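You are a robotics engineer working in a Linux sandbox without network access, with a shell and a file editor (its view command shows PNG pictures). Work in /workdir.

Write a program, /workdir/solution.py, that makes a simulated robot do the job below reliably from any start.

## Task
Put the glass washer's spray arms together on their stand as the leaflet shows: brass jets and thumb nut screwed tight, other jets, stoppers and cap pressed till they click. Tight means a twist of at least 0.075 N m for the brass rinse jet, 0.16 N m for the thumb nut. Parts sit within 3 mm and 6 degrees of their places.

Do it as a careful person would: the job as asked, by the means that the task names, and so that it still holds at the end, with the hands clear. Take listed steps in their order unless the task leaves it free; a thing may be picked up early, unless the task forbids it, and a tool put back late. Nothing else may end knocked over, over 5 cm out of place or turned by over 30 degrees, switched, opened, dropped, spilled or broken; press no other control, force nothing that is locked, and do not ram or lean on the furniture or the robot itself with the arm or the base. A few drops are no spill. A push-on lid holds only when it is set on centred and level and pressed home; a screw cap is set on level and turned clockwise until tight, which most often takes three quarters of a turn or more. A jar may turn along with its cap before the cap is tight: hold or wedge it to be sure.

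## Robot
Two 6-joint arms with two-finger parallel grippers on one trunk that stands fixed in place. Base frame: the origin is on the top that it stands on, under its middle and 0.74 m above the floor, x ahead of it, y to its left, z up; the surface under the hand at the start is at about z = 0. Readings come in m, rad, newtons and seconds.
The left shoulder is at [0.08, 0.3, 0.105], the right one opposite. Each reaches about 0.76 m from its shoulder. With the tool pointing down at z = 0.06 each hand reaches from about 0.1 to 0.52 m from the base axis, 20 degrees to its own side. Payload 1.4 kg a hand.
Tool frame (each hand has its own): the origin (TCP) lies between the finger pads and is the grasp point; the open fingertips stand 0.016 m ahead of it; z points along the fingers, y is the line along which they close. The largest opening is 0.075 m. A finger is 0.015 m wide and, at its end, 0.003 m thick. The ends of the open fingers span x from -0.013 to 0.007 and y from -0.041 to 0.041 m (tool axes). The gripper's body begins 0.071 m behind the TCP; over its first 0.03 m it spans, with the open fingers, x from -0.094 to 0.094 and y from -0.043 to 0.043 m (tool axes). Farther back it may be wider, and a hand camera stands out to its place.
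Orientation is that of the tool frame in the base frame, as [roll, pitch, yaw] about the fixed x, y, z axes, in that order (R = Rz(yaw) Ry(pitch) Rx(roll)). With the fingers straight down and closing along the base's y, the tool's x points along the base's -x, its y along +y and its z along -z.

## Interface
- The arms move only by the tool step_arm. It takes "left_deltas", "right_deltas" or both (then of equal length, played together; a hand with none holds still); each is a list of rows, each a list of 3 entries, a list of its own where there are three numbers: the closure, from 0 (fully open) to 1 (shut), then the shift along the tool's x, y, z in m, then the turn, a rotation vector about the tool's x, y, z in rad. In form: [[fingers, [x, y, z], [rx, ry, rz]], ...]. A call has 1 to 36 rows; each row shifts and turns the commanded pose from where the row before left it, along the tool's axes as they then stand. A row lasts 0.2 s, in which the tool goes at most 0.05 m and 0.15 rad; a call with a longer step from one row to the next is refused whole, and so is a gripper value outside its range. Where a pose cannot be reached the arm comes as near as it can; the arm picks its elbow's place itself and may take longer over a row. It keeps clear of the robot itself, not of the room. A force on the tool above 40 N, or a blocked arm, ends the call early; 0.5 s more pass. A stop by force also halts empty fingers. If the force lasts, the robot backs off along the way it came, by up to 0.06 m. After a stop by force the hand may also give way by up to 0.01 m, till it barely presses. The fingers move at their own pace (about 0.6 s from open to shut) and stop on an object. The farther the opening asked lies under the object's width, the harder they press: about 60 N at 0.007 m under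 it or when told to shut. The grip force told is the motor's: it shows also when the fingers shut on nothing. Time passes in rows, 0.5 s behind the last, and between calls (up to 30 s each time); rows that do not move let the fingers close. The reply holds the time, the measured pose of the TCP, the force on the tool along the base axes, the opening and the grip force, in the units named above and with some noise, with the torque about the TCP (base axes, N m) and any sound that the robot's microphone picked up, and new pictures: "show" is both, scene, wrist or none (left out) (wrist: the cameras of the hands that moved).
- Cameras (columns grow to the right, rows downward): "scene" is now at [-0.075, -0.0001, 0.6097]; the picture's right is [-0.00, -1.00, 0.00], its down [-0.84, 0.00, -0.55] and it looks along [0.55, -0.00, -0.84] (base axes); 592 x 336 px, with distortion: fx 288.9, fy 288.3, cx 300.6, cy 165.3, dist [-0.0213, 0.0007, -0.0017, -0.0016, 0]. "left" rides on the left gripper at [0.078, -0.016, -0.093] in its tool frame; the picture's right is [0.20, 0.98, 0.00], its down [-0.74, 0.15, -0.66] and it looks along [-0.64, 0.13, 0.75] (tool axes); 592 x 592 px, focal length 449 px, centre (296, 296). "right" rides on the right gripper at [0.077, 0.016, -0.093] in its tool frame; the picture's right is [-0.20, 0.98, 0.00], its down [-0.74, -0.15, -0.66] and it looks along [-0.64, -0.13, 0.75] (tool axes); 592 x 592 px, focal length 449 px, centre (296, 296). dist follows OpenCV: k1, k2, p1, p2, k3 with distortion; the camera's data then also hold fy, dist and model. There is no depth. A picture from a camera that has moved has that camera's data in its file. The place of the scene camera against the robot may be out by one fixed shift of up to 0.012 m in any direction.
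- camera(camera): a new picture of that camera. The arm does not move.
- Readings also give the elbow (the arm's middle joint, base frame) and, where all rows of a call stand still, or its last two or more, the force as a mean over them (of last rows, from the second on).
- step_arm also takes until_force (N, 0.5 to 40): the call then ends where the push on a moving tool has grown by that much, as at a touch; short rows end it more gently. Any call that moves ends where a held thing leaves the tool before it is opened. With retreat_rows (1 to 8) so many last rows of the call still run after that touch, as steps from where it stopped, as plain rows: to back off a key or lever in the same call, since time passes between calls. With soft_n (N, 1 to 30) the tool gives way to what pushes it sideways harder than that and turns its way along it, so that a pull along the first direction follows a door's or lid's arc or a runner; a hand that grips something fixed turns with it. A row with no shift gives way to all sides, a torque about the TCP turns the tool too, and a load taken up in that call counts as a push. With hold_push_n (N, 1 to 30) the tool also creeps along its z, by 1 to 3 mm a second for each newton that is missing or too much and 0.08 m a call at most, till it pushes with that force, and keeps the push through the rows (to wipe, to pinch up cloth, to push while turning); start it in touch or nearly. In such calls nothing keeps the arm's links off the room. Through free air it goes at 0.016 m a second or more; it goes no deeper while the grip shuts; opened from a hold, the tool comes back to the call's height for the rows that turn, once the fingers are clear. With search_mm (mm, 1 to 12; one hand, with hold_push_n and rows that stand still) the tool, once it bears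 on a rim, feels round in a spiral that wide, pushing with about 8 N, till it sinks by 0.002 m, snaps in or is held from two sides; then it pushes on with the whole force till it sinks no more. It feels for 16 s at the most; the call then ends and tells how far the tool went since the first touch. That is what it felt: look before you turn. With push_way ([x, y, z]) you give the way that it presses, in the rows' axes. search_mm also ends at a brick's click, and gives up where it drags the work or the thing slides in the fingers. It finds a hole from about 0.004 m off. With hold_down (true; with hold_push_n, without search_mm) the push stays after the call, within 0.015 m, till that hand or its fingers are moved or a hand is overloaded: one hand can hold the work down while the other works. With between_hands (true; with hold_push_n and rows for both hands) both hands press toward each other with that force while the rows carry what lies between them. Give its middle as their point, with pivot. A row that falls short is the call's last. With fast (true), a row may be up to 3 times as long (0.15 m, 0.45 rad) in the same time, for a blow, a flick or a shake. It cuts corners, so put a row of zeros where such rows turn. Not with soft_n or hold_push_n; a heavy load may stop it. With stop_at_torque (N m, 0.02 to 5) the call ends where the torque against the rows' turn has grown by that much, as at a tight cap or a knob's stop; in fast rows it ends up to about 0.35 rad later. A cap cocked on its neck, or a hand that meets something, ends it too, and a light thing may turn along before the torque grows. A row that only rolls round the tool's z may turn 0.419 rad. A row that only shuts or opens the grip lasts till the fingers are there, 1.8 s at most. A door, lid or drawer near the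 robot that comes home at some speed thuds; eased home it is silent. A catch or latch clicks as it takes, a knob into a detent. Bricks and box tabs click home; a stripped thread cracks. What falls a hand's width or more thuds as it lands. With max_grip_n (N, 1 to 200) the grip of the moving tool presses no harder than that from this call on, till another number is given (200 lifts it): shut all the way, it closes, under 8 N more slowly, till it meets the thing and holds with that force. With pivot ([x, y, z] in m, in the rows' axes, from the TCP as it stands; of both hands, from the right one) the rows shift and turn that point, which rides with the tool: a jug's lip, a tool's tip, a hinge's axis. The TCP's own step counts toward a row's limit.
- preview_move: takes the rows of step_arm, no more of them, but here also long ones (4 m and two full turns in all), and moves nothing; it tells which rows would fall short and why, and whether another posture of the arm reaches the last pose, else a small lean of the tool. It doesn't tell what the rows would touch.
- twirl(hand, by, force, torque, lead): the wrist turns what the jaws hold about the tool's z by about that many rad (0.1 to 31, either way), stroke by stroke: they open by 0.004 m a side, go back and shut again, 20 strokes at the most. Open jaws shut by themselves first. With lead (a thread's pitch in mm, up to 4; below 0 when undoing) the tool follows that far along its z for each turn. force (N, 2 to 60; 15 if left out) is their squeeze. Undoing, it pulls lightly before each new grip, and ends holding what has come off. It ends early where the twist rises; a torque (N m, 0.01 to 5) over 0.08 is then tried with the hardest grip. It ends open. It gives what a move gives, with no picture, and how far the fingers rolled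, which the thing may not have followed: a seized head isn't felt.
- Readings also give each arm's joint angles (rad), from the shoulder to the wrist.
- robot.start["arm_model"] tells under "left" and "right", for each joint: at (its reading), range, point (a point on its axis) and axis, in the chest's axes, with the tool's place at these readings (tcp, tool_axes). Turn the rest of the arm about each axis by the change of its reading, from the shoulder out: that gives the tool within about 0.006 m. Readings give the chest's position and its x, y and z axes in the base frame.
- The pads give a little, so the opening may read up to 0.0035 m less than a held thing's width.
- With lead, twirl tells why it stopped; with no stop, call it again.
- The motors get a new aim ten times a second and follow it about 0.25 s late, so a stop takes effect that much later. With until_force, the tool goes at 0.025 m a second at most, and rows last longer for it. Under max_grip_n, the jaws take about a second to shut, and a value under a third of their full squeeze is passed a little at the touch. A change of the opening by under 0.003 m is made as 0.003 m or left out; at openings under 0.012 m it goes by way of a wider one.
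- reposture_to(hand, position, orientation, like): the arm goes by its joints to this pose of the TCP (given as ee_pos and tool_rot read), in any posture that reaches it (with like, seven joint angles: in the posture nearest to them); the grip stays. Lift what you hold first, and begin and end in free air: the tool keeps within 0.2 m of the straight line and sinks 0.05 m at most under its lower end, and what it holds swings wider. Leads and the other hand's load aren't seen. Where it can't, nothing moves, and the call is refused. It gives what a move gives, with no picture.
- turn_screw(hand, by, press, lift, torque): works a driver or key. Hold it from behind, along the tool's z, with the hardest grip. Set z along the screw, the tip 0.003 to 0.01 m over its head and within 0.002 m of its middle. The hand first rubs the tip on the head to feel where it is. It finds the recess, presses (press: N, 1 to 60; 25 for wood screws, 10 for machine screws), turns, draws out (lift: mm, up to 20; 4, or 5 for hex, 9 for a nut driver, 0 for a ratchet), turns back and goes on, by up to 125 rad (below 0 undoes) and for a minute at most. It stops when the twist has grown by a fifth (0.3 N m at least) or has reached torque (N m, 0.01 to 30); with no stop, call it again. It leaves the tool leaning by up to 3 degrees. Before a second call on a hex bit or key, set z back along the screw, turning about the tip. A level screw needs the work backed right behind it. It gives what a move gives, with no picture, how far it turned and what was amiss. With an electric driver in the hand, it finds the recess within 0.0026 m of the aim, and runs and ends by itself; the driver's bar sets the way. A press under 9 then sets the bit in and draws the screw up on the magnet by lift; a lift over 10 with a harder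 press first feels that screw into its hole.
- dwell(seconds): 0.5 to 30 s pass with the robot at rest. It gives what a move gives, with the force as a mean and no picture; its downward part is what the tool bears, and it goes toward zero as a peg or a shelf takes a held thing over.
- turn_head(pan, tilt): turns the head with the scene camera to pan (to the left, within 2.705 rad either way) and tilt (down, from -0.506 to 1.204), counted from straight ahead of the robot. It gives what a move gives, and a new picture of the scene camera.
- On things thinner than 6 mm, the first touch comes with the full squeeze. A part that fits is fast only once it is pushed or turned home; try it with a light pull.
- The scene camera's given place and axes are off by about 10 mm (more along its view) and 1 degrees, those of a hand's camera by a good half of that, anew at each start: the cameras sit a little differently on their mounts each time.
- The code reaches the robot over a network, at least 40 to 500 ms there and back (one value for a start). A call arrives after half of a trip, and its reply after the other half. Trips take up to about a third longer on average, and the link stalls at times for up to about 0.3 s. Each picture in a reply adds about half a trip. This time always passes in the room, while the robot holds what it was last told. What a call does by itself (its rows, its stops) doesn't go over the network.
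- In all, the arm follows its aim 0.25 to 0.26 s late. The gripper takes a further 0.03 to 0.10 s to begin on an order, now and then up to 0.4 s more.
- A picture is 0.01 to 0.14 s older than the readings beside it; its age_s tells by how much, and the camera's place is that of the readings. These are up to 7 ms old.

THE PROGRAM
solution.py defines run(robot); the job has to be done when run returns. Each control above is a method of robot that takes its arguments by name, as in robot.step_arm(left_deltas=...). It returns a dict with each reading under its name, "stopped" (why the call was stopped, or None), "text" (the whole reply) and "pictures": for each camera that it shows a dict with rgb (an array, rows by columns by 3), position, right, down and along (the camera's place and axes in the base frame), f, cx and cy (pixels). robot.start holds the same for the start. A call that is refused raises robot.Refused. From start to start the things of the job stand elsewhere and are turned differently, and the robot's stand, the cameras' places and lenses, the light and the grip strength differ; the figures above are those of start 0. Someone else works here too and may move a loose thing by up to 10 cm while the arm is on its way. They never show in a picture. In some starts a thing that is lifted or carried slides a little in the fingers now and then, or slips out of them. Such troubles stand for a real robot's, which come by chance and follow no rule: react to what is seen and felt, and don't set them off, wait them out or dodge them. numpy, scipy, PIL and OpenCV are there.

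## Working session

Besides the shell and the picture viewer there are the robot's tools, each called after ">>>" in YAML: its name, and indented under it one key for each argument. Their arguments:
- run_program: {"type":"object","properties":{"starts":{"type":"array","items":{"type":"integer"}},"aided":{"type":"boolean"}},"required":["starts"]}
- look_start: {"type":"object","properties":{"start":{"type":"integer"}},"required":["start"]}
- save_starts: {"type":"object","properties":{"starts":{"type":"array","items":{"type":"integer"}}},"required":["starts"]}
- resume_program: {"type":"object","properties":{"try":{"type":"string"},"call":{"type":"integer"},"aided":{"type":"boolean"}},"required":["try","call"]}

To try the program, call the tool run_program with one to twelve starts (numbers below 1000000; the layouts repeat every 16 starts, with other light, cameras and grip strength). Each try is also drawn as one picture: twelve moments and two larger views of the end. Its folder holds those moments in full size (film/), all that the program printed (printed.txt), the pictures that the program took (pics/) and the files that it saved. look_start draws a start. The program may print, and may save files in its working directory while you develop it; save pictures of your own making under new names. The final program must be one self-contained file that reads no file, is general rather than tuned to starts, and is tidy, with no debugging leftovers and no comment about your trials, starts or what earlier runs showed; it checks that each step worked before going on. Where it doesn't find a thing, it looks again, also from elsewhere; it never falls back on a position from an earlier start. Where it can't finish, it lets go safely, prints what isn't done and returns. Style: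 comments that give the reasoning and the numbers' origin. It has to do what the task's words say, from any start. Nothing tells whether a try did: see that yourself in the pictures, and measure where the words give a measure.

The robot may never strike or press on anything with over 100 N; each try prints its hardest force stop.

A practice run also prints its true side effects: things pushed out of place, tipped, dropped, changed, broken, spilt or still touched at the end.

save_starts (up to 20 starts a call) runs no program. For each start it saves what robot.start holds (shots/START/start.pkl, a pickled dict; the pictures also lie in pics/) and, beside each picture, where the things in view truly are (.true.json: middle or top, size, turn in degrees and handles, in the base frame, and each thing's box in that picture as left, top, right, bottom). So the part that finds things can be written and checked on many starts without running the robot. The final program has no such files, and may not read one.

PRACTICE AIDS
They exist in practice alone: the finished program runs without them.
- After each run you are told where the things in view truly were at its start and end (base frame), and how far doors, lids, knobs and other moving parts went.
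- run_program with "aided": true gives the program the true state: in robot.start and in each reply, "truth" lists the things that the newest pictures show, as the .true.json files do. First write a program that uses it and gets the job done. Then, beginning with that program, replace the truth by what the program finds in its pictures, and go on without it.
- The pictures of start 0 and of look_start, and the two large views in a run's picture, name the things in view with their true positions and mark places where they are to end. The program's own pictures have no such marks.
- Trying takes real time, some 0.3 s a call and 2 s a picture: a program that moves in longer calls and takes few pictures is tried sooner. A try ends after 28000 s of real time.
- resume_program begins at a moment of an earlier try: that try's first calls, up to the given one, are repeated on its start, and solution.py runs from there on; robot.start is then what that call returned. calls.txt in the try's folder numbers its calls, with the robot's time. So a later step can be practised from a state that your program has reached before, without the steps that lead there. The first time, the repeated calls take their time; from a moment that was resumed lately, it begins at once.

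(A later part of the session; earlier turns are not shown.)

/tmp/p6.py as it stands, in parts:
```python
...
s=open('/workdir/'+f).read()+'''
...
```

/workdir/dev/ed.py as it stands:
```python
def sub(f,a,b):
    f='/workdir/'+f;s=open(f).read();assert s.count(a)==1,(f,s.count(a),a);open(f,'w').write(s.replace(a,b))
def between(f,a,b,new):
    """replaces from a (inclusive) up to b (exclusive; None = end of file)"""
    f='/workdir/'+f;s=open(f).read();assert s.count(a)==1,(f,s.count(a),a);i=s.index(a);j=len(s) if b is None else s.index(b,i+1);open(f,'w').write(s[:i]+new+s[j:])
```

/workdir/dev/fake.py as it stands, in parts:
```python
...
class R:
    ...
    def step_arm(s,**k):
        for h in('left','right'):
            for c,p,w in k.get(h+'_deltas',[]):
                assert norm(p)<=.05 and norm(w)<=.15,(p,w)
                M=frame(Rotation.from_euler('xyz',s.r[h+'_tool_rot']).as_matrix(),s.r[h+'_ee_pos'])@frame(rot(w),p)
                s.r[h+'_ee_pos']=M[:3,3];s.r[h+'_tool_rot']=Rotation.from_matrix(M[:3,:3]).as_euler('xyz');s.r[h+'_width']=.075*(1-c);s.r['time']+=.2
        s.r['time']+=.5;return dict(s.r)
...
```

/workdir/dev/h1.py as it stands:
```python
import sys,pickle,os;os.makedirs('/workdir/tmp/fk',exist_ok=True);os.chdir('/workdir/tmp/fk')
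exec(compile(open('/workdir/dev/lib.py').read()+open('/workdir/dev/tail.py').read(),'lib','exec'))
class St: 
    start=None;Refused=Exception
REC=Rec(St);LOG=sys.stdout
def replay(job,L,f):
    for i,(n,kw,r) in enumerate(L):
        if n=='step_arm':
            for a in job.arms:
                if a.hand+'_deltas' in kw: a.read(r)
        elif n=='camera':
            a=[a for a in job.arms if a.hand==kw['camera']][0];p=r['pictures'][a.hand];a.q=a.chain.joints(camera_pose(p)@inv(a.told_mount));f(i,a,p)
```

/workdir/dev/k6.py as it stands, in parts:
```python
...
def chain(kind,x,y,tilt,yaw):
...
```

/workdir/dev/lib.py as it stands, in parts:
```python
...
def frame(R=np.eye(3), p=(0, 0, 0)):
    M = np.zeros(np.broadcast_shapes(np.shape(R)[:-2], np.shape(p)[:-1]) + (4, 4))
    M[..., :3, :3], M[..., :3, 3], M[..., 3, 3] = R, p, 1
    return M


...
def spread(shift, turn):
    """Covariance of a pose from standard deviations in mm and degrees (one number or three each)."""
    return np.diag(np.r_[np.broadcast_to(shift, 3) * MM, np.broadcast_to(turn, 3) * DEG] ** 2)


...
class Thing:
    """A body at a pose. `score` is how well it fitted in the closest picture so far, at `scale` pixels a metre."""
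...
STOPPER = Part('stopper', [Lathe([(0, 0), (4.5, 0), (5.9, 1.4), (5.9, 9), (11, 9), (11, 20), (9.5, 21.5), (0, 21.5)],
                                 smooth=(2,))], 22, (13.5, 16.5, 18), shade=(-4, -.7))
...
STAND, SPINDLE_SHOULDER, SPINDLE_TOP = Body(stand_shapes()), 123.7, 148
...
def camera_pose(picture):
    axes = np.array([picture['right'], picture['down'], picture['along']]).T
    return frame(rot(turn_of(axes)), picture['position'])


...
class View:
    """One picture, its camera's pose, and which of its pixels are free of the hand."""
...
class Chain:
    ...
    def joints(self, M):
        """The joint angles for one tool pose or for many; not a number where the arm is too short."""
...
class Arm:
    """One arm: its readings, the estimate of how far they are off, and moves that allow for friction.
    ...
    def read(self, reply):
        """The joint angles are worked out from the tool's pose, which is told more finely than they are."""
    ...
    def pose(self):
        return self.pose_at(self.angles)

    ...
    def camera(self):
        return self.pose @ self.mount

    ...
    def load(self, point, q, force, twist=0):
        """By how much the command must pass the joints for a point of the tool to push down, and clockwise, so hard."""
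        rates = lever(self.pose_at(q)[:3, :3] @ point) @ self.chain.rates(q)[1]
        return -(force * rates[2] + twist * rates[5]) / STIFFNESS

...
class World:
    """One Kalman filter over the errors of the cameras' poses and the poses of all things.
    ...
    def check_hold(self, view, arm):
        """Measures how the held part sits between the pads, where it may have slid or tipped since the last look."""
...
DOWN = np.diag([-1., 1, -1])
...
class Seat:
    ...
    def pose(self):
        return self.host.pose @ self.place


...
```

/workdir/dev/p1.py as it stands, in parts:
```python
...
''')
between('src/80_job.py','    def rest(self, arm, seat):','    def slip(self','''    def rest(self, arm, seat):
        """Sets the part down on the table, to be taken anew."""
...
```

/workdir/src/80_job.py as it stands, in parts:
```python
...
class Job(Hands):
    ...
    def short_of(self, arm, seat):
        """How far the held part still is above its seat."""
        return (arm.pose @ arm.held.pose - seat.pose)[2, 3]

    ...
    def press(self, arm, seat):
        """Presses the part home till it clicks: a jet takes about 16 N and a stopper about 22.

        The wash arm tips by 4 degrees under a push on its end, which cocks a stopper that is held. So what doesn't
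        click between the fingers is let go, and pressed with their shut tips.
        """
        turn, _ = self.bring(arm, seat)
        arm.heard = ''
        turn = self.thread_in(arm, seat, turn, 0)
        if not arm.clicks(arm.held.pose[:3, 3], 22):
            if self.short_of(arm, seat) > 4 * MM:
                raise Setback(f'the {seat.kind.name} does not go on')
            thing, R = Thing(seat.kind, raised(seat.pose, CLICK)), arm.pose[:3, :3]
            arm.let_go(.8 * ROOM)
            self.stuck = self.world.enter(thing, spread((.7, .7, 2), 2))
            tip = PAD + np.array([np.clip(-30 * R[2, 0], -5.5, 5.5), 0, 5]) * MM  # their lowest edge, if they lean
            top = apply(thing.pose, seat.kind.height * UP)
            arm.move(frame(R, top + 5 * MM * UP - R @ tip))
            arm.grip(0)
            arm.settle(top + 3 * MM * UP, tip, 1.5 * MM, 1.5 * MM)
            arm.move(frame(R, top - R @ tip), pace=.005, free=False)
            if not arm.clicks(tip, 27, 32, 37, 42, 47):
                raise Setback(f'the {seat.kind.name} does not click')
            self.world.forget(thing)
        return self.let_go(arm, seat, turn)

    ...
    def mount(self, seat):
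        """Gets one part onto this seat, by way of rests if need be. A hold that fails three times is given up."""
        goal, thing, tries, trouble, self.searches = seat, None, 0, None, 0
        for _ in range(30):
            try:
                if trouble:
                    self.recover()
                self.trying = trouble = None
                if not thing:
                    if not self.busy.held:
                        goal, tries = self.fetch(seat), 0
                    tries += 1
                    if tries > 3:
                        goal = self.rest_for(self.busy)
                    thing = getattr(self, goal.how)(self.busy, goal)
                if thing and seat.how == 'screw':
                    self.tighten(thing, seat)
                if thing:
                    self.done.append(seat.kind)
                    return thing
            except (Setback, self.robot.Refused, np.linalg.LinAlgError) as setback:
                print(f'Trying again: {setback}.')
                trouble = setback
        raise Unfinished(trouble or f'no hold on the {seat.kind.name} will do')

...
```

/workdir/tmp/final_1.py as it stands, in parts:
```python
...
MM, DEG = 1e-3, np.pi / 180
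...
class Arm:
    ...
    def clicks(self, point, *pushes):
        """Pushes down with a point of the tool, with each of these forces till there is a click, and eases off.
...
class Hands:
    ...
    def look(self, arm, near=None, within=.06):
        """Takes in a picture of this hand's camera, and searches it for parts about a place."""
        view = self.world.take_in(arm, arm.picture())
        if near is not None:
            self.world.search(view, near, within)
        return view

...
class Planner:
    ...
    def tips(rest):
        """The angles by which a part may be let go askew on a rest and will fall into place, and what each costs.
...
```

View /workdir/runs/039_start121/film.png

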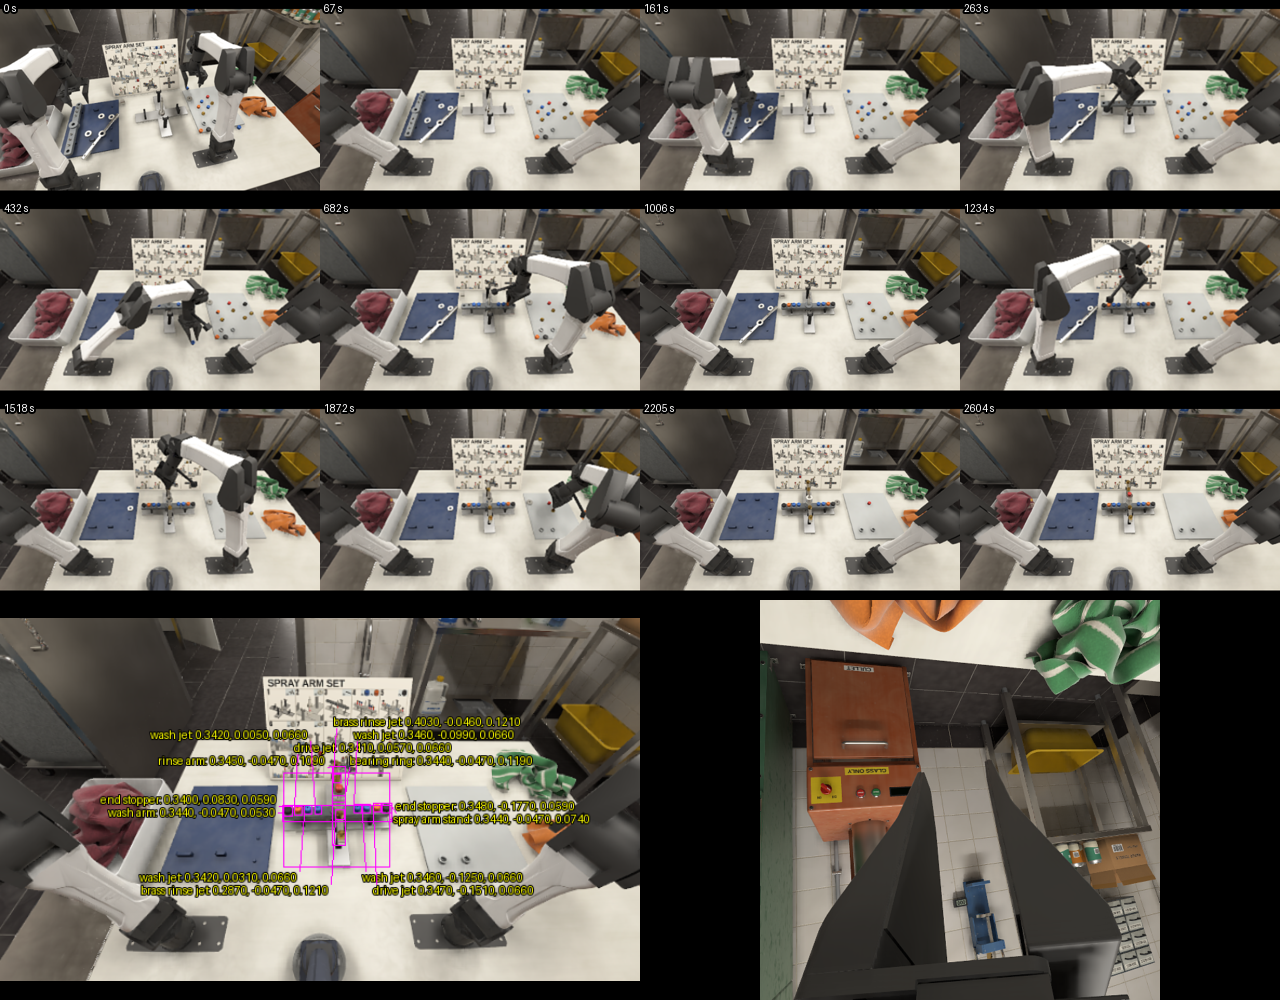

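```bash
cd /workdir; cat > dev/ends.py <<'E'
import sys,glob,cv2,numpy as np
rows=[]
for r in sys.argv[1:]:
    f=sorted(glob.glob('runs/%s/pics/*_right.*g'%r)+glob.glob('runs/%s/pics/*_left.*g'%r),key=lambda s:int(s.split('/')[-1].split('_')[0]))
    a=cv2.resize(cv2.imread(f[-1])[::-1,::-1],(440,440))
    e=cv2.imread(sorted(glob.glob('runs/%s/film/*'%r))[-1]);h,w=e.shape[:2]
    e=cv2.resize(e[int(h*.2):int(h*.85),int(w*.33):int(w*.7)],(440,440),interpolation=cv2.INTER_CUBIC)
    im=np.vstack([a,e]).copy();cv2.putText(im,r,(5,25),0,.8,(0,255,255),2);rows.append(im)
cv2.imwrite('tmp/m.jpg',np.hstack(rows))
E
python3 dev/ends.py 039_start121 039_start112 039_start115 039_start116; tail -3 runs/039_start121/calls.txt | cut -c1-200; ls runs/039_start121/pics | wc -l
```

```text
914 2594.0 s camera
915 2603.2 s step_arm
916 2604.4 s step_arm
346
```

View /workdir/tmp/m.jpg

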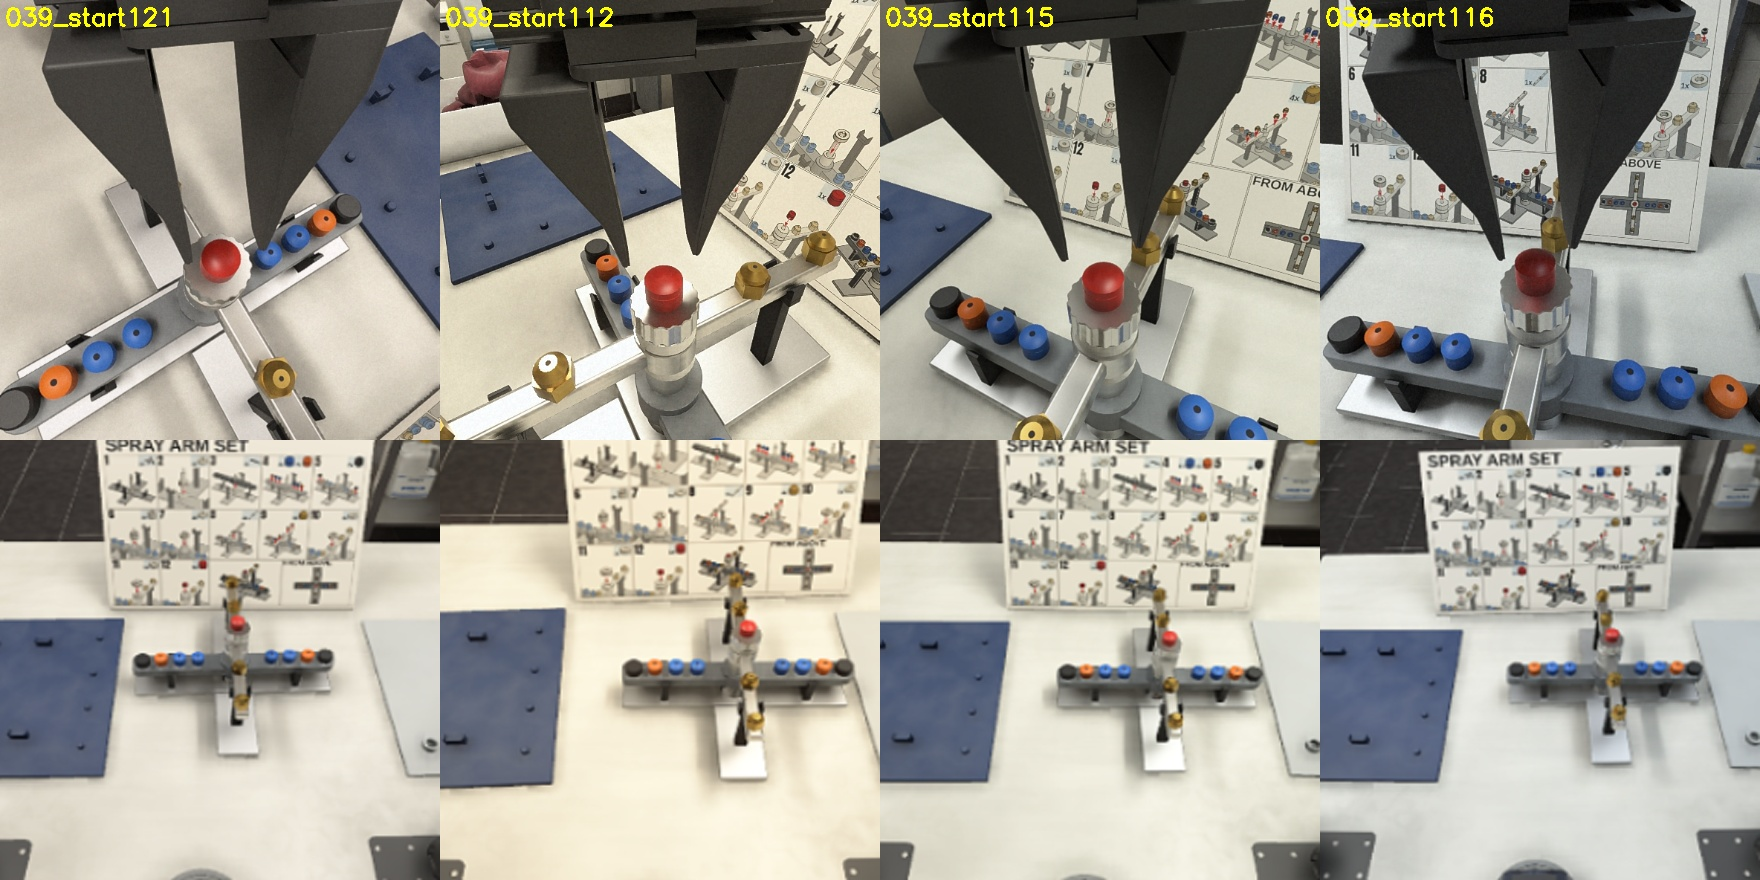

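```bash
cd /workdir; cd runs/039_start115; ls film | tr '\n' ' '; ls pics | grep -v json | tr '\n' ' ' | cut -c1-3000; head -5 calls.txt; grep -n turn_head calls.txt | tr '\n' ';'
```

```text
00_0s.png 01_65s.png 02_137s.png 03_230s.png 04_359s.png 05_572s.png 06_858s.png 07_1169s.png 08_1456s.png 09_1798s.png 10_2099s.png 11_2578s.png 000_left.png 000_right.png 000_scene.png 004_scene.png 007_left.png 009_left.png 012_left.png 017_right.png 019_right.png 022_right.png 025_scene.png 028_right.png 029_right.png 032_right.png 035_right.png 042_right.png 047_right.png 050_right.png 056_right.png 060_left.png 066_left.png 076_left.png 082_left.png 086_right.png 095_right.png 102_right.png 107_right.png 114_right.png 116_right.png 126_right.png 132_right.png 134_right.png 141_right.png 143_right.png 149_right.png 155_right.png 163_right.png 165_right.png 166_right.png 169_right.png 174_right.png 179_right.png 181_right.png 187_right.png 190_right.png 196_right.png 198_right.png 204_right.png 207_right.png 211_right.png 217_right.png 219_right.png 221_right.png 227_right.png 230_right.png 236_right.png 239_right.png 246_right.png 248_right.png 254_right.png 258_right.png 276_right.png 279_right.png 280_right.png 282_right.png 283_right.png 286_right.png 287_right.png 289_right.png 290_right.png 293_right.png 294_right.png 296_right.png 304_right.png 307_right.png 314_right.png 317_right.png 328_right.png 332_right.png 338_right.png 341_right.png 348_right.png 350_right.png 352_right.png 359_right.png 363_right.png 367_left.png 373_left.png 377_left.png 381_right.png 386_right.png 393_right.png 398_right.png 411_right.png 413_scene.png 416_right.png 418_right.png 420_right.png 422_right.png 425_right.png 427_right.png 429_right.png 431_right.png 433_right.png 435_right.png 438_right.png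 443_right.png 447_right.png 450_left.png 455_left.png 460_left.png 462_left.png 467_left.png 470_left.png 486_left.png 489_left.png 494_left.png 499_left.png 504_left.png 507_right.png 517_right.png 521_right.png 524_right.png 529_right.png 532_right.png 540_right.png 545_right.png 551_right.png 553_right.png 559_right.png 565_right.png 570_right.png 572_right.png 608_right.png 610_right.png 617_right.png 623_right.png 628_right.png 633_right.png 638_right.png 640_right.png 677_right.png 679_right.png 684_right.png 690_right.png 694_right.png 699_right.png 701_right.png 758_right.png 760_right.png 768_right.png 773_right.png 779_right.png 781_right.png 818_right.png 822_left.png 828_left.png 836_left.png 838_left.png 843_left.png 846_right.png 851_right.png 857_right.png 861_right.png 867_right.png 870_right.png 924_right.png 926_right.png 935_right.png 938_right.png 944_right.png 
1 8.2 s step_arm
2 12.4 s step_arm
3 13.5 s turn_head
4 29.3 s step_arm
5 29.4 s camera
3:3 13.5 s turn_head;18:18 66.5 s turn_head;367:367 1100.9 s turn_head;
```

```bash
cd /workdir; cat > dev/sheet.py <<'E'
import sys,glob,cv2,numpy as np
r,a,b,cols,k=sys.argv[1],int(sys.argv[2]),int(sys.argv[3]),int(sys.argv[4]),int(sys.argv[5]);ims=[]
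for f in sorted(glob.glob('runs/%s/pics/*.png'%r),key=lambda s:int(s.split('/')[-1].split('_')[0])):
    n=int(f.split('/')[-1].split('_')[0])
    if a<=n<=b:
        im=cv2.imread(f);im=cv2.resize(im if 'scene' in f else im[::-1,::-1],(k,k),interpolation=cv2.INTER_AREA);cv2.putText(im,str(n),(5,25),0,.8,(0,255,255),2);ims.append(im)
ims+=[ims[0]*0]*(-len(ims)%cols)
cv2.imwrite('tmp/m.jpg',np.vstack([np.hstack(ims[i:i+cols]) for i in range(0,len(ims),cols)]))
E
python3 dev/sheet.py 039_start115 246 411 7 280
```

```text
(no output)
```

View /workdir/tmp/m.jpg

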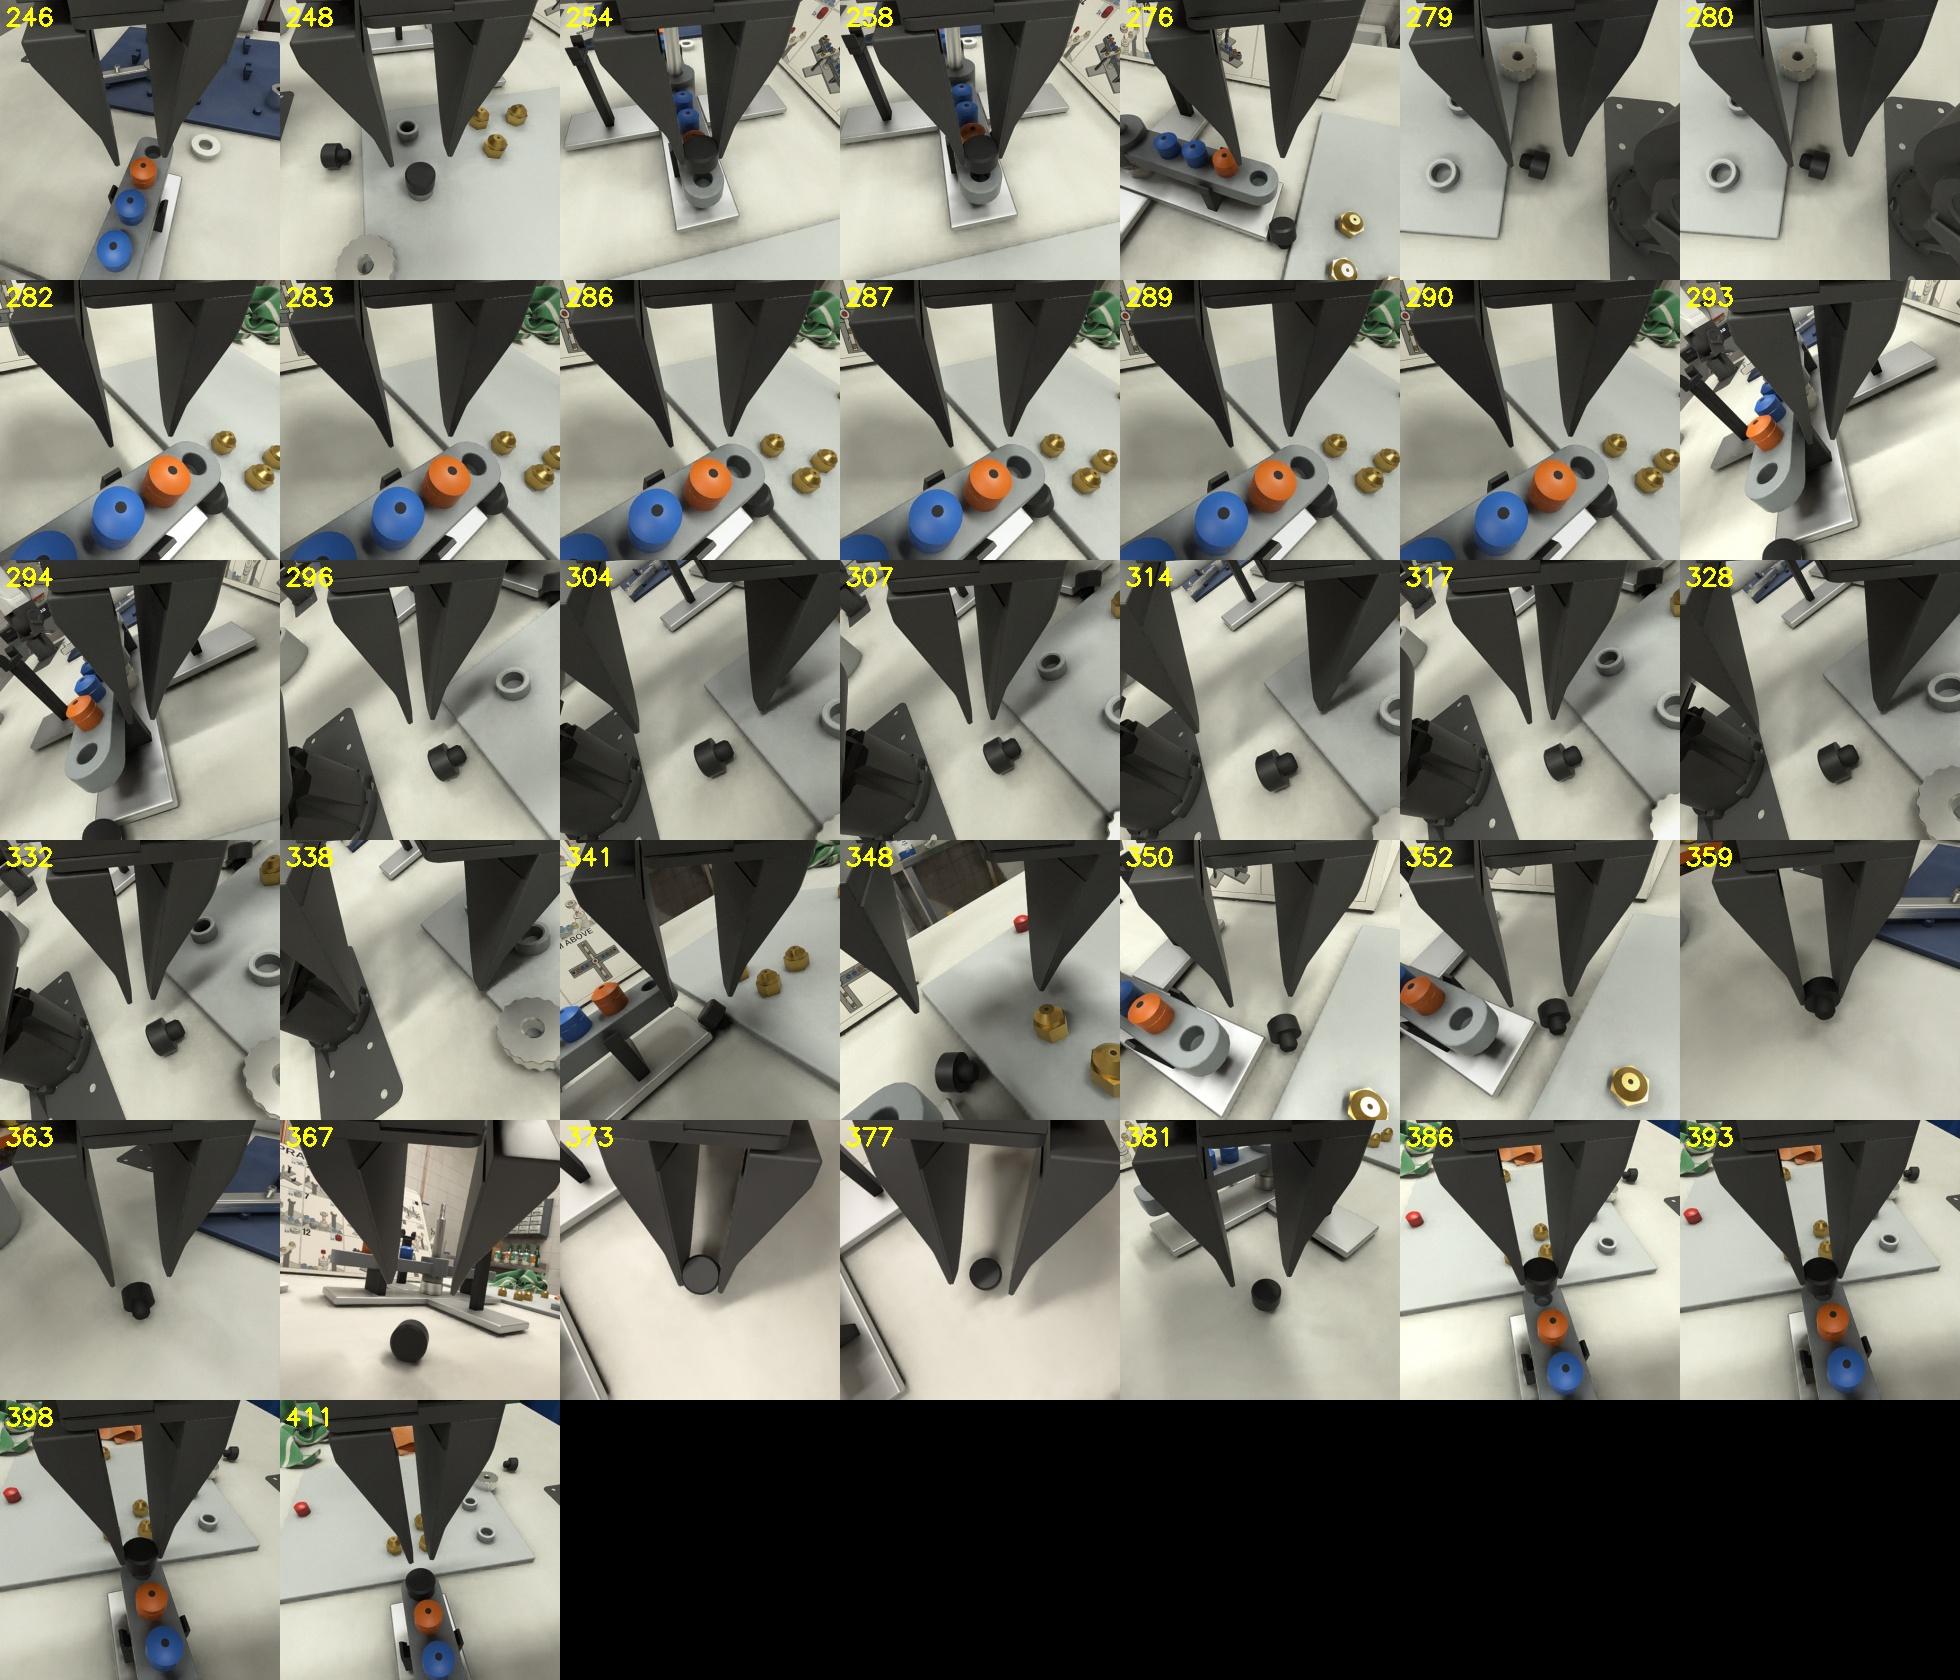

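```bash
cd /workdir; for r in runs/03[678]_start*; do [ -f $r/log.txt ] && grep -q eased $r/log.txt && { echo == $r; sed -E 's/ (STAND|JET_B|ARM_B|rinse|wash ):[0-9.]+\/[0-9.]+//g; s/ +/ /g; s/ c[0-9]+\]/]/' $r/log.txt | grep -B4 -A5 eased | cut -c1-130; }; done | head -120; sed -n '222,245p' runs/039_start115/calls.txt | tr '\n' ';'
```

```text
== runs/038_start108
[390 1225s] look r d=[-0. -0.1 -0.1 -0. 0. 0. ] HELD 0.63 p[ 3.1 -0. 27. ] ax[-0.02 -0. -1. ]
[390 1225s] miss [-0.99 0.28] 3.8
[391 1229s] down [ 0.7 0. 1.6 -0.1 -0.5 0.1]
[392 1231s] pressed 22 [1.0, -0.6, 19.5]
[393 1232s] eased -1.042236992703581
[398 1242s] tips down [ 0.9 -0.1 1.2 -0. -0.3 0. ]
[399 1244s] >> heard snap
[399 1244s] pressed 27 snap [1.6, -0.3, 24.7]
[403 1249s] look r d=[-0. -0.1 -0. -0. 0. 0. ]
[403 1249s] placed z 46.2 0.62
== runs/038_start109
[289 806s] look r d=[ 0.3 0.1 0.2 0.1 -0. 0. ] HELD 0.68 p[ 2.8 -0.1 29.4] ax[-0.01 0. -1. ]
[289 806s] miss [-0.26 0.66] -4.7
[290 810s] down [ 2.4 2. 2.4 0.8 -0.5 -0.2]
[291 812s] pressed 22 [-0.2, -0.4, 16.2]
[292 813s] eased 2.3279729212666647
[297 821s] tips down [ 1.3 2.3 2.3 0.7 -0.3 -0.2]
[298 822s] >> heard snap
[298 822s] pressed 27 snap [-0.7, -1.1, 19.5]
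[302 827s] look r d=[-0.1 -0.1 0. -0.1 0. 0.1]
[302 827s] placed z 47.6 0.62
== runs/038_start110
[303 715s] miss [-0.57 -0.3 ] 3.1
[304 718s] down [ 2.1 0.3 7.8 0.2 -1.3 0.1]
[305 721s] turned on 42 [-2. -0.2 0.9 -0.6 1.3 -0.5]
[306 722s] pressed 22 [2.5, 0.6, 17.9]
[307 723s] eased 0.17764631309572648
[312 731s] tips down [ 2.3 0.3 1.6 0.1 -0.4 0.1]
[313 732s] >> heard snap
[313 732s] pressed 27 snap [0.9, 1.2, 21.4]
[317 736s] look r d=[ 0.1 -2.1 0.4 0. -0.2 -0. ]
[317 736s] placed z 46.8 0.65
== runs/038_start111
[204 580s] miss [0.37 0.96] 2.9
[205 584s] down [ 1.7 1.1 9.2 0.4 -1.5 0.2]
[206 588s] turned on 60 [-1.2 -0.1 3.7 -0.8 0.8 -0.4]
[207 590s] pressed 22 [0.7, -0.6, 17.5]
[208 591s] eased 2.021936487467478
[213 600s] tips down [ 0.6 0.4 2.5 0.1 -0.1 -0.1]
[214 602s] >> heard snap
[214 602s] pressed 27 snap [1.7, -0.2, 22.8]
[218 608s] look r d=[ 0.6 0.6 -0.5 0.2 -0. -0. ]
[218 608s] placed z 47.5 0.67
--
[234 658s] look r d=[ 0.2 -0.2 0.2 -0. -0. -0. ] HELD 0.56 p[-0.1 -0. 28.7] ax[ 0.17 -0. -0.99]
[234 658s] miss [ 0.5 -0.39] 3.7
[235 662s] down [-0.8 0.1 0.6 0.4 -0.3 0.2]
[236 663s] pressed 22 [0.4, 0.3, 18.7]
[237 665s] eased -1.0800271874732008
[242 674s] tips down [-0.6 -1.3 1.5 0.2 -0.2 -0.3]
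[243 676s] >> heard snap
[243 676s] pressed 27 snap [-0.5, 1.4, 22.2]
[247 681s] look r d=[ 0.2 -0.4 0.3 -0.1 0. -0.1]
[247 681s] placed z 46.9 0.66
222 573.5 s camera;223 576.5 s step_arm;224 580.0 s step_arm;225 581.2 s step_arm;226 582.2 s step_arm;227 583.4 s step_arm;228 585.4 s step_arm;229 586.4 s step_arm;230 588.0 s step_arm;231 589.7 s step_arm;232 590.9 s step_arm;233 592.1 s step_arm;234 593.3 s step_arm;235 594.5 s step_arm;236 595.7 s step_arm;237 597.0 s step_arm;238 598.4 s step_arm;239 600.6 s step_arm;240 600.7 s camera;241 623.1 s step_arm;242 623.1 s camera;243 626.5 s camera;244 643.4 s step_arm;245 643.5 s camera;
```

```bash
cd /workdir; cat > solution.py <<'E'
def run(robot):
    print({k:robot.start[k] for k in ('right_ee_pos','right_tool_rot','right_width','right_wrist_force')})
    robot.camera(camera='right')
    r=robot.step_arm(right_deltas=[[1-(robot.start['right_width']+.0096)/.075,[0,0,0],[0,0,0]]],max_grip_n=200)
    print({k:r[k] for k in ('right_ee_pos','right_tool_rot','right_width','right_wrist_force')})
    robot.camera(camera='right')
E
```

```text
(no output)
```

>>> resume_program:
  try: "039_start115"
  call: 226
  aided: false

```text
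start 115: the program ran to its end; ended at 584 s after 3 calls; force stops 0; side effects: wa plug1 is still touched; wa jet5 is still touched; picture: runs/040_start115/film.png
truly, at the start (base frame, m): spray arm stand middle [0.325, -0.105, 0.074], turned -90.0 degrees; bearing ring middle [0.357, 0.368, 0.013], turned -112.0 degrees; bearing ring middle [0.303, 0.186, 0.013], turned -114.0 degrees; bearing ring middle [0.37, 0.089, 0.005], turned -126.0 degrees; spacer sleeve middle [0.45, 0.187, 0.019], turned -8.0 degrees; wash arm middle [0.325, 0.335, 0.032], turned 0.0 degrees; rinse arm middle [0.278, 0.209, 0.023], turned -53.0 degrees; drive jet middle [0.264, -0.525, 0.017], turned -55.0 degrees; wash jet middle [0.526, -0.465, 0.009], turned -88.0 degrees; wash jet middle [0.434, -0.526, 0.017], turned 121.0 degrees; wash jet middle [0.369, -0.394, 0.017], turned -7.0 degrees; wash jet middle [0.291, -0.39, 0.017], turned 87.0 degrees; drive jet middle [0.25, -0.308, 0.017], turned 10.0 degrees; end stopper middle [0.155, -0.325, 0.011], turned 80.0 degrees; end stopper middle [0.22, -0.37, 0.021], turned -90.0 degrees; brass rinse jet middle [0.292, -0.31, 0.017], turned -90.0 degrees
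truly, at the end (base frame, m): spray arm stand middle [0.325, -0.105, 0.074], turned -90.0 degrees; bearing ring middle [0.357, 0.368, 0.013], turned -112.0 degrees; bearing ring middle [0.37, 0.089, 0.005], turned -126.0 degrees; spacer sleeve middle [0.45, 0.188, 0.019], turned -7.0 degrees; wash arm middle [0.325, -0.104, 0.053], turned -90.0 degrees; rinse arm middle [0.279, 0.209, 0.023], turned -53.0 degrees; drive jet middle [0.326, 0.0, 0.066], turned 4.0 degrees; wash jet middle [0.326, -0.026, 0.066], turned 3.0 degrees; wash jet middle [0.325, -0.052, 0.066], turned -90.0 degrees; wash jet middle [0.325, -0.156, 0.066], turned 0.0 degrees; wash jet middle [0.324, -0.182, 0.066], turned -75.0 degrees; drive jet middle [0.324, -0.208, 0.066], turned 81.0 degrees; end stopper middle [0.155, -0.325, 0.011], turned 80.0 degrees; end stopper middle [0.324, -0.235, 0.062], turned -144.0 degrees; brass rinse jet middle [0.292, -0.31, 0.017], turned -90.0 degrees; brass rinse jet middle [0.33, -0.313, 0.017], turned -78.0 degrees
{'right_ee_pos': [0.323, -0.2298, 0.0781], 'right_tool_rot': [3.14, 0.073, -2.643], 'right_width': 0.0203, 'right_wrist_force': [-3.5, -1.3, 2.8]}
{'right_ee_pos': [0.3248, -0.2327, 0.0784], 'right_tool_rot': [-3.129, 0.075, -2.651], 'right_width': 0.0301, 'right_wrist_force': [-2.0, -1.5, 3.3]}
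```

```bash
cd /workdir; cp tmp/final_1.py solution.py; ls runs/040_start115/pics | tail -6; python3 - <<'E'
import cv2,glob,numpy as np
f=['runs/039_start115/pics/258_right.png']+sorted(glob.glob('runs/040_start115/pics/*_right.png'))[-2:]
cv2.imwrite('tmp/m.jpg',np.hstack([cv2.resize((255*(cv2.imread(x)[::-1,::-1][200:480,150:430]/255.)**.6).astype(np.uint8),None,fx=2,fy=2,interpolation=cv2.INTER_CUBIC) for x in f]))
E
```

```text
265_right.json
265_right.png
267_right.json
267_right.png
```

View /workdir/tmp/m.jpg

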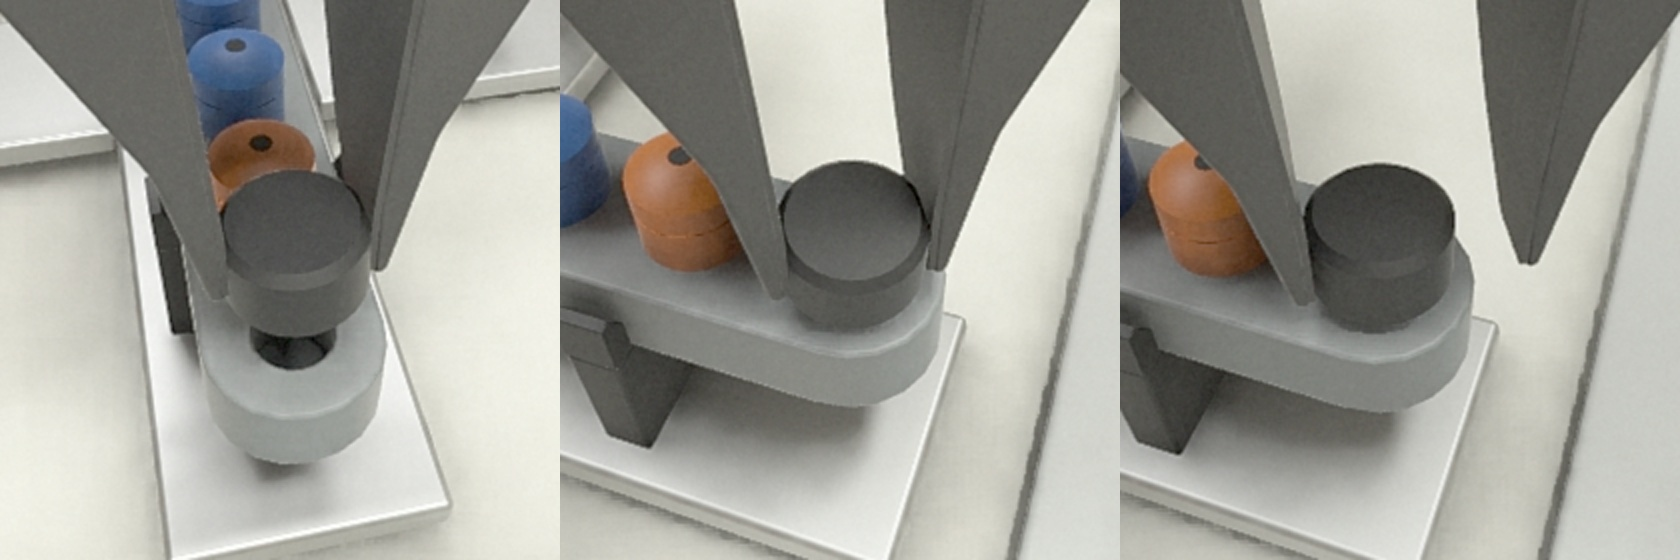

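>>> save_starts:
  starts: [115]

```text
shots/115: start.pkl, pics/000_scene.true.json, pics/000_right.true.json, pics/000_left.true.json
```

```bash
cd /workdir; cat > dev/k52.py <<'E'
exec(open('/workdir/dev/h1.py').read())
import json
St.start=REC.start=pickle.load(open('/workdir/shots/115/start.pkl','rb'))
arm=Arm(REC,'right');w=World([arm]);w.stand=Thing(STAND,frame(p=(5,5,5)));arm.width=.0203
def pic(f):
    p=json.load(open(f+'.json'));p['rgb']=cv2.imread(f+'.png')[:,:,::-1].copy();return p
def hold(f):
    p=pic(f);arm.q=arm.chain.joints(camera_pose(p)@inv(arm.told_mount));v=View(p);v.pose=arm.camera;w.check_hold(v,arm);h=arm.held
    print(f[-12:],'%.2f'%h.score,h.pose[:3,3]*1000,h.pose[:3,2],'tilt %.1f'%np.degrees(np.arccos((arm.pose@h.pose)[2,2])))
arm.held=Thing(STOPPER,frame(DOWN,(.002,0,.0275)));arm.held.doubt=spread((2,.15,2),(.7,4,8))
hold('/workdir/runs/039_start115/pics/254_right');hold('/workdir/runs/039_start115/pics/258_right')
w.built=[]
hold('/workdir/runs/040_start115/pics/265_right')
E
python3 dev/k52.py
```

```text
cs/254_right 0.61 [ 3.76  0.   27.03] [-0.03  0.01 -1.  ] tilt 3.2
cs/258_right 0.65 [ 3.96 -0.03 26.98] [-0.04  0.01 -1.  ] tilt 4.4
cs/265_right 0.48 [ 3.42  0.01 24.24] [ 0.07  0.02 -1.  ] tilt 8.5
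```

```bash
cd /workdir; python3 - <<'E'
exec(open('dev/ed.py').read())
J='src/80_job.py'
sub(J,'''        """Presses the part home till it clicks: a jet takes about 16 N and a stopper about 22.

        The wash arm tips by 4 degrees under a push on its end, which cocks a stopper that is held. So what doesn't
        click between the fingers is let go, and pressed with their shut tips.
''','''        """Presses the part home till it clicks: a jet takes about 16 N and a stopper about 22.

        The wash arm tips by 4 degrees under a push on its end, which cocks a stopper that is held. So what doesn't
        click between the fingers is let go, and pressed with their shut tips. But a part that has slid or tilted by
        more than the arm did is on the rim and would fall off, so that is kept hold of.
''')
sub(J,'''        if not arm.clicks(arm.held.pose[:3, 3], 22):
            if self.short_of(arm, seat) > 4 * MM:
''','''        if not arm.clicks(arm.held.pose[:3, 3], 22, 28):
            axis = arm.held.pose[:3, 2]
            self.look(arm)
            if self.short_of(arm, seat) > 4 * MM or axis @ arm.held.pose[:3, 2] < np.cos(5 * DEG):
''')
sub(J,"        for _ in range(30):\n","        for _ in range(50):\n")
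sub(J,"""print(f'Trying again: {setback}.')""","""print(f'Trying again: {str(setback).rstrip(".")}.')""")
E
sed -i "s/print(f'Trying again: {str(setback).rstrip(\".\")}.')/print('Trying again:', setback)/" src/80_job.py; ./build.sh final; diff solution.py tmp/final_1.py; awk 'length>120' solution.py; cp solution.py tmp/final_2.py
```

```text
2045,2046c2045
<         click between the fingers is let go, and pressed with their shut tips. But a part that has slid or tilted by
<         more than the arm did is on the rim and would fall off, so that is kept hold of.
---
>         click between the fingers is let go, and pressed with their shut tips.
2051,2054c2050,2051
<         if not arm.clicks(arm.held.pose[:3, 3], 22, 28):
<             axis = arm.held.pose[:3, 2]
<             self.look(arm)
<             if self.short_of(arm, seat) > 4 * MM or axis @ arm.held.pose[:3, 2] < np.cos(5 * DEG):
---
>         if not arm.clicks(arm.held.pose[:3, 3], 22):
>             if self.short_of(arm, seat) > 4 * MM:
2147c2144
<         for _ in range(50):
---
>         for _ in range(30):
2165c2162
<                 print('Trying again:', setback)
---
>                 print(f'Trying again: {setback}.')
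```

```bash
cd /workdir; python3 - <<'E'
exec(open('dev/ed.py').read())
sub('src/80_job.py','''But a part that has slid or tilted by
        more than the arm did is on the rim and would fall off, so that is kept hold of.''','''But a part that has slid, or tilted by
        more than that, is caught on a rim and could fall off, so the fingers keep it for a new attempt.''')
E
./build.sh final; awk 'length>120' solution.py; cp solution.py tmp/final_2.py; sed -n 2040,2075p solution.py
```

```text
    def press(self, arm, seat):
        """Presses the part home till it clicks: a jet takes about 16 N and a stopper about 22.

        The wash arm tips by 4 degrees under a push on its end, which cocks a stopper that is held. So what doesn't
        click between the fingers is let go, and pressed with their shut tips. But a part that has slid, or tilted by
        more than that, is caught on a rim and could fall off, so the fingers keep it for a new attempt.
        """
        turn, _ = self.bring(arm, seat)
        arm.heard = ''
        turn = self.thread_in(arm, seat, turn, 0)
        if not arm.clicks(arm.held.pose[:3, 3], 22, 28):
            axis = arm.held.pose[:3, 2]
            self.look(arm)
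            if self.short_of(arm, seat) > 4 * MM or axis @ arm.held.pose[:3, 2] < np.cos(5 * DEG):
                raise Setback(f'the {seat.kind.name} does not go on')
            thing, R = Thing(seat.kind, raised(seat.pose, CLICK)), arm.pose[:3, :3]
            arm.let_go(.8 * ROOM)
            self.stuck = self.world.enter(thing, spread((.7, .7, 2), 2))
            tip = PAD + np.array([np.clip(-30 * R[2, 0], -5.5, 5.5), 0, 5]) * MM  # their lowest edge, if they lean
            top = apply(thing.pose, seat.kind.height * UP)
            arm.move(frame(R, top + 5 * MM * UP - R @ tip))
            arm.grip(0)
            arm.settle(top + 3 * MM * UP, tip, 1.5 * MM, 1.5 * MM)
            arm.move(frame(R, top - R @ tip), pace=.005, free=False)
            if not arm.clicks(tip, 27, 32, 37, 42, 47):
                raise Setback(f'the {seat.kind.name} does not click')
            self.world.forget(thing)
        return self.let_go(arm, seat, turn)

    def screw(self, arm, seat):
        """Sets the part on its thread, and starts it with up to half a turn."""
        turn = self.thread_in(arm, seat, self.bring(arm, seat)[0], 3 * MM, 4)
        self.screwed = self.turn_on(arm, seat, turn, np.pi, 3)
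        return self.let_go(arm, seat, turn - self.screwed)
```

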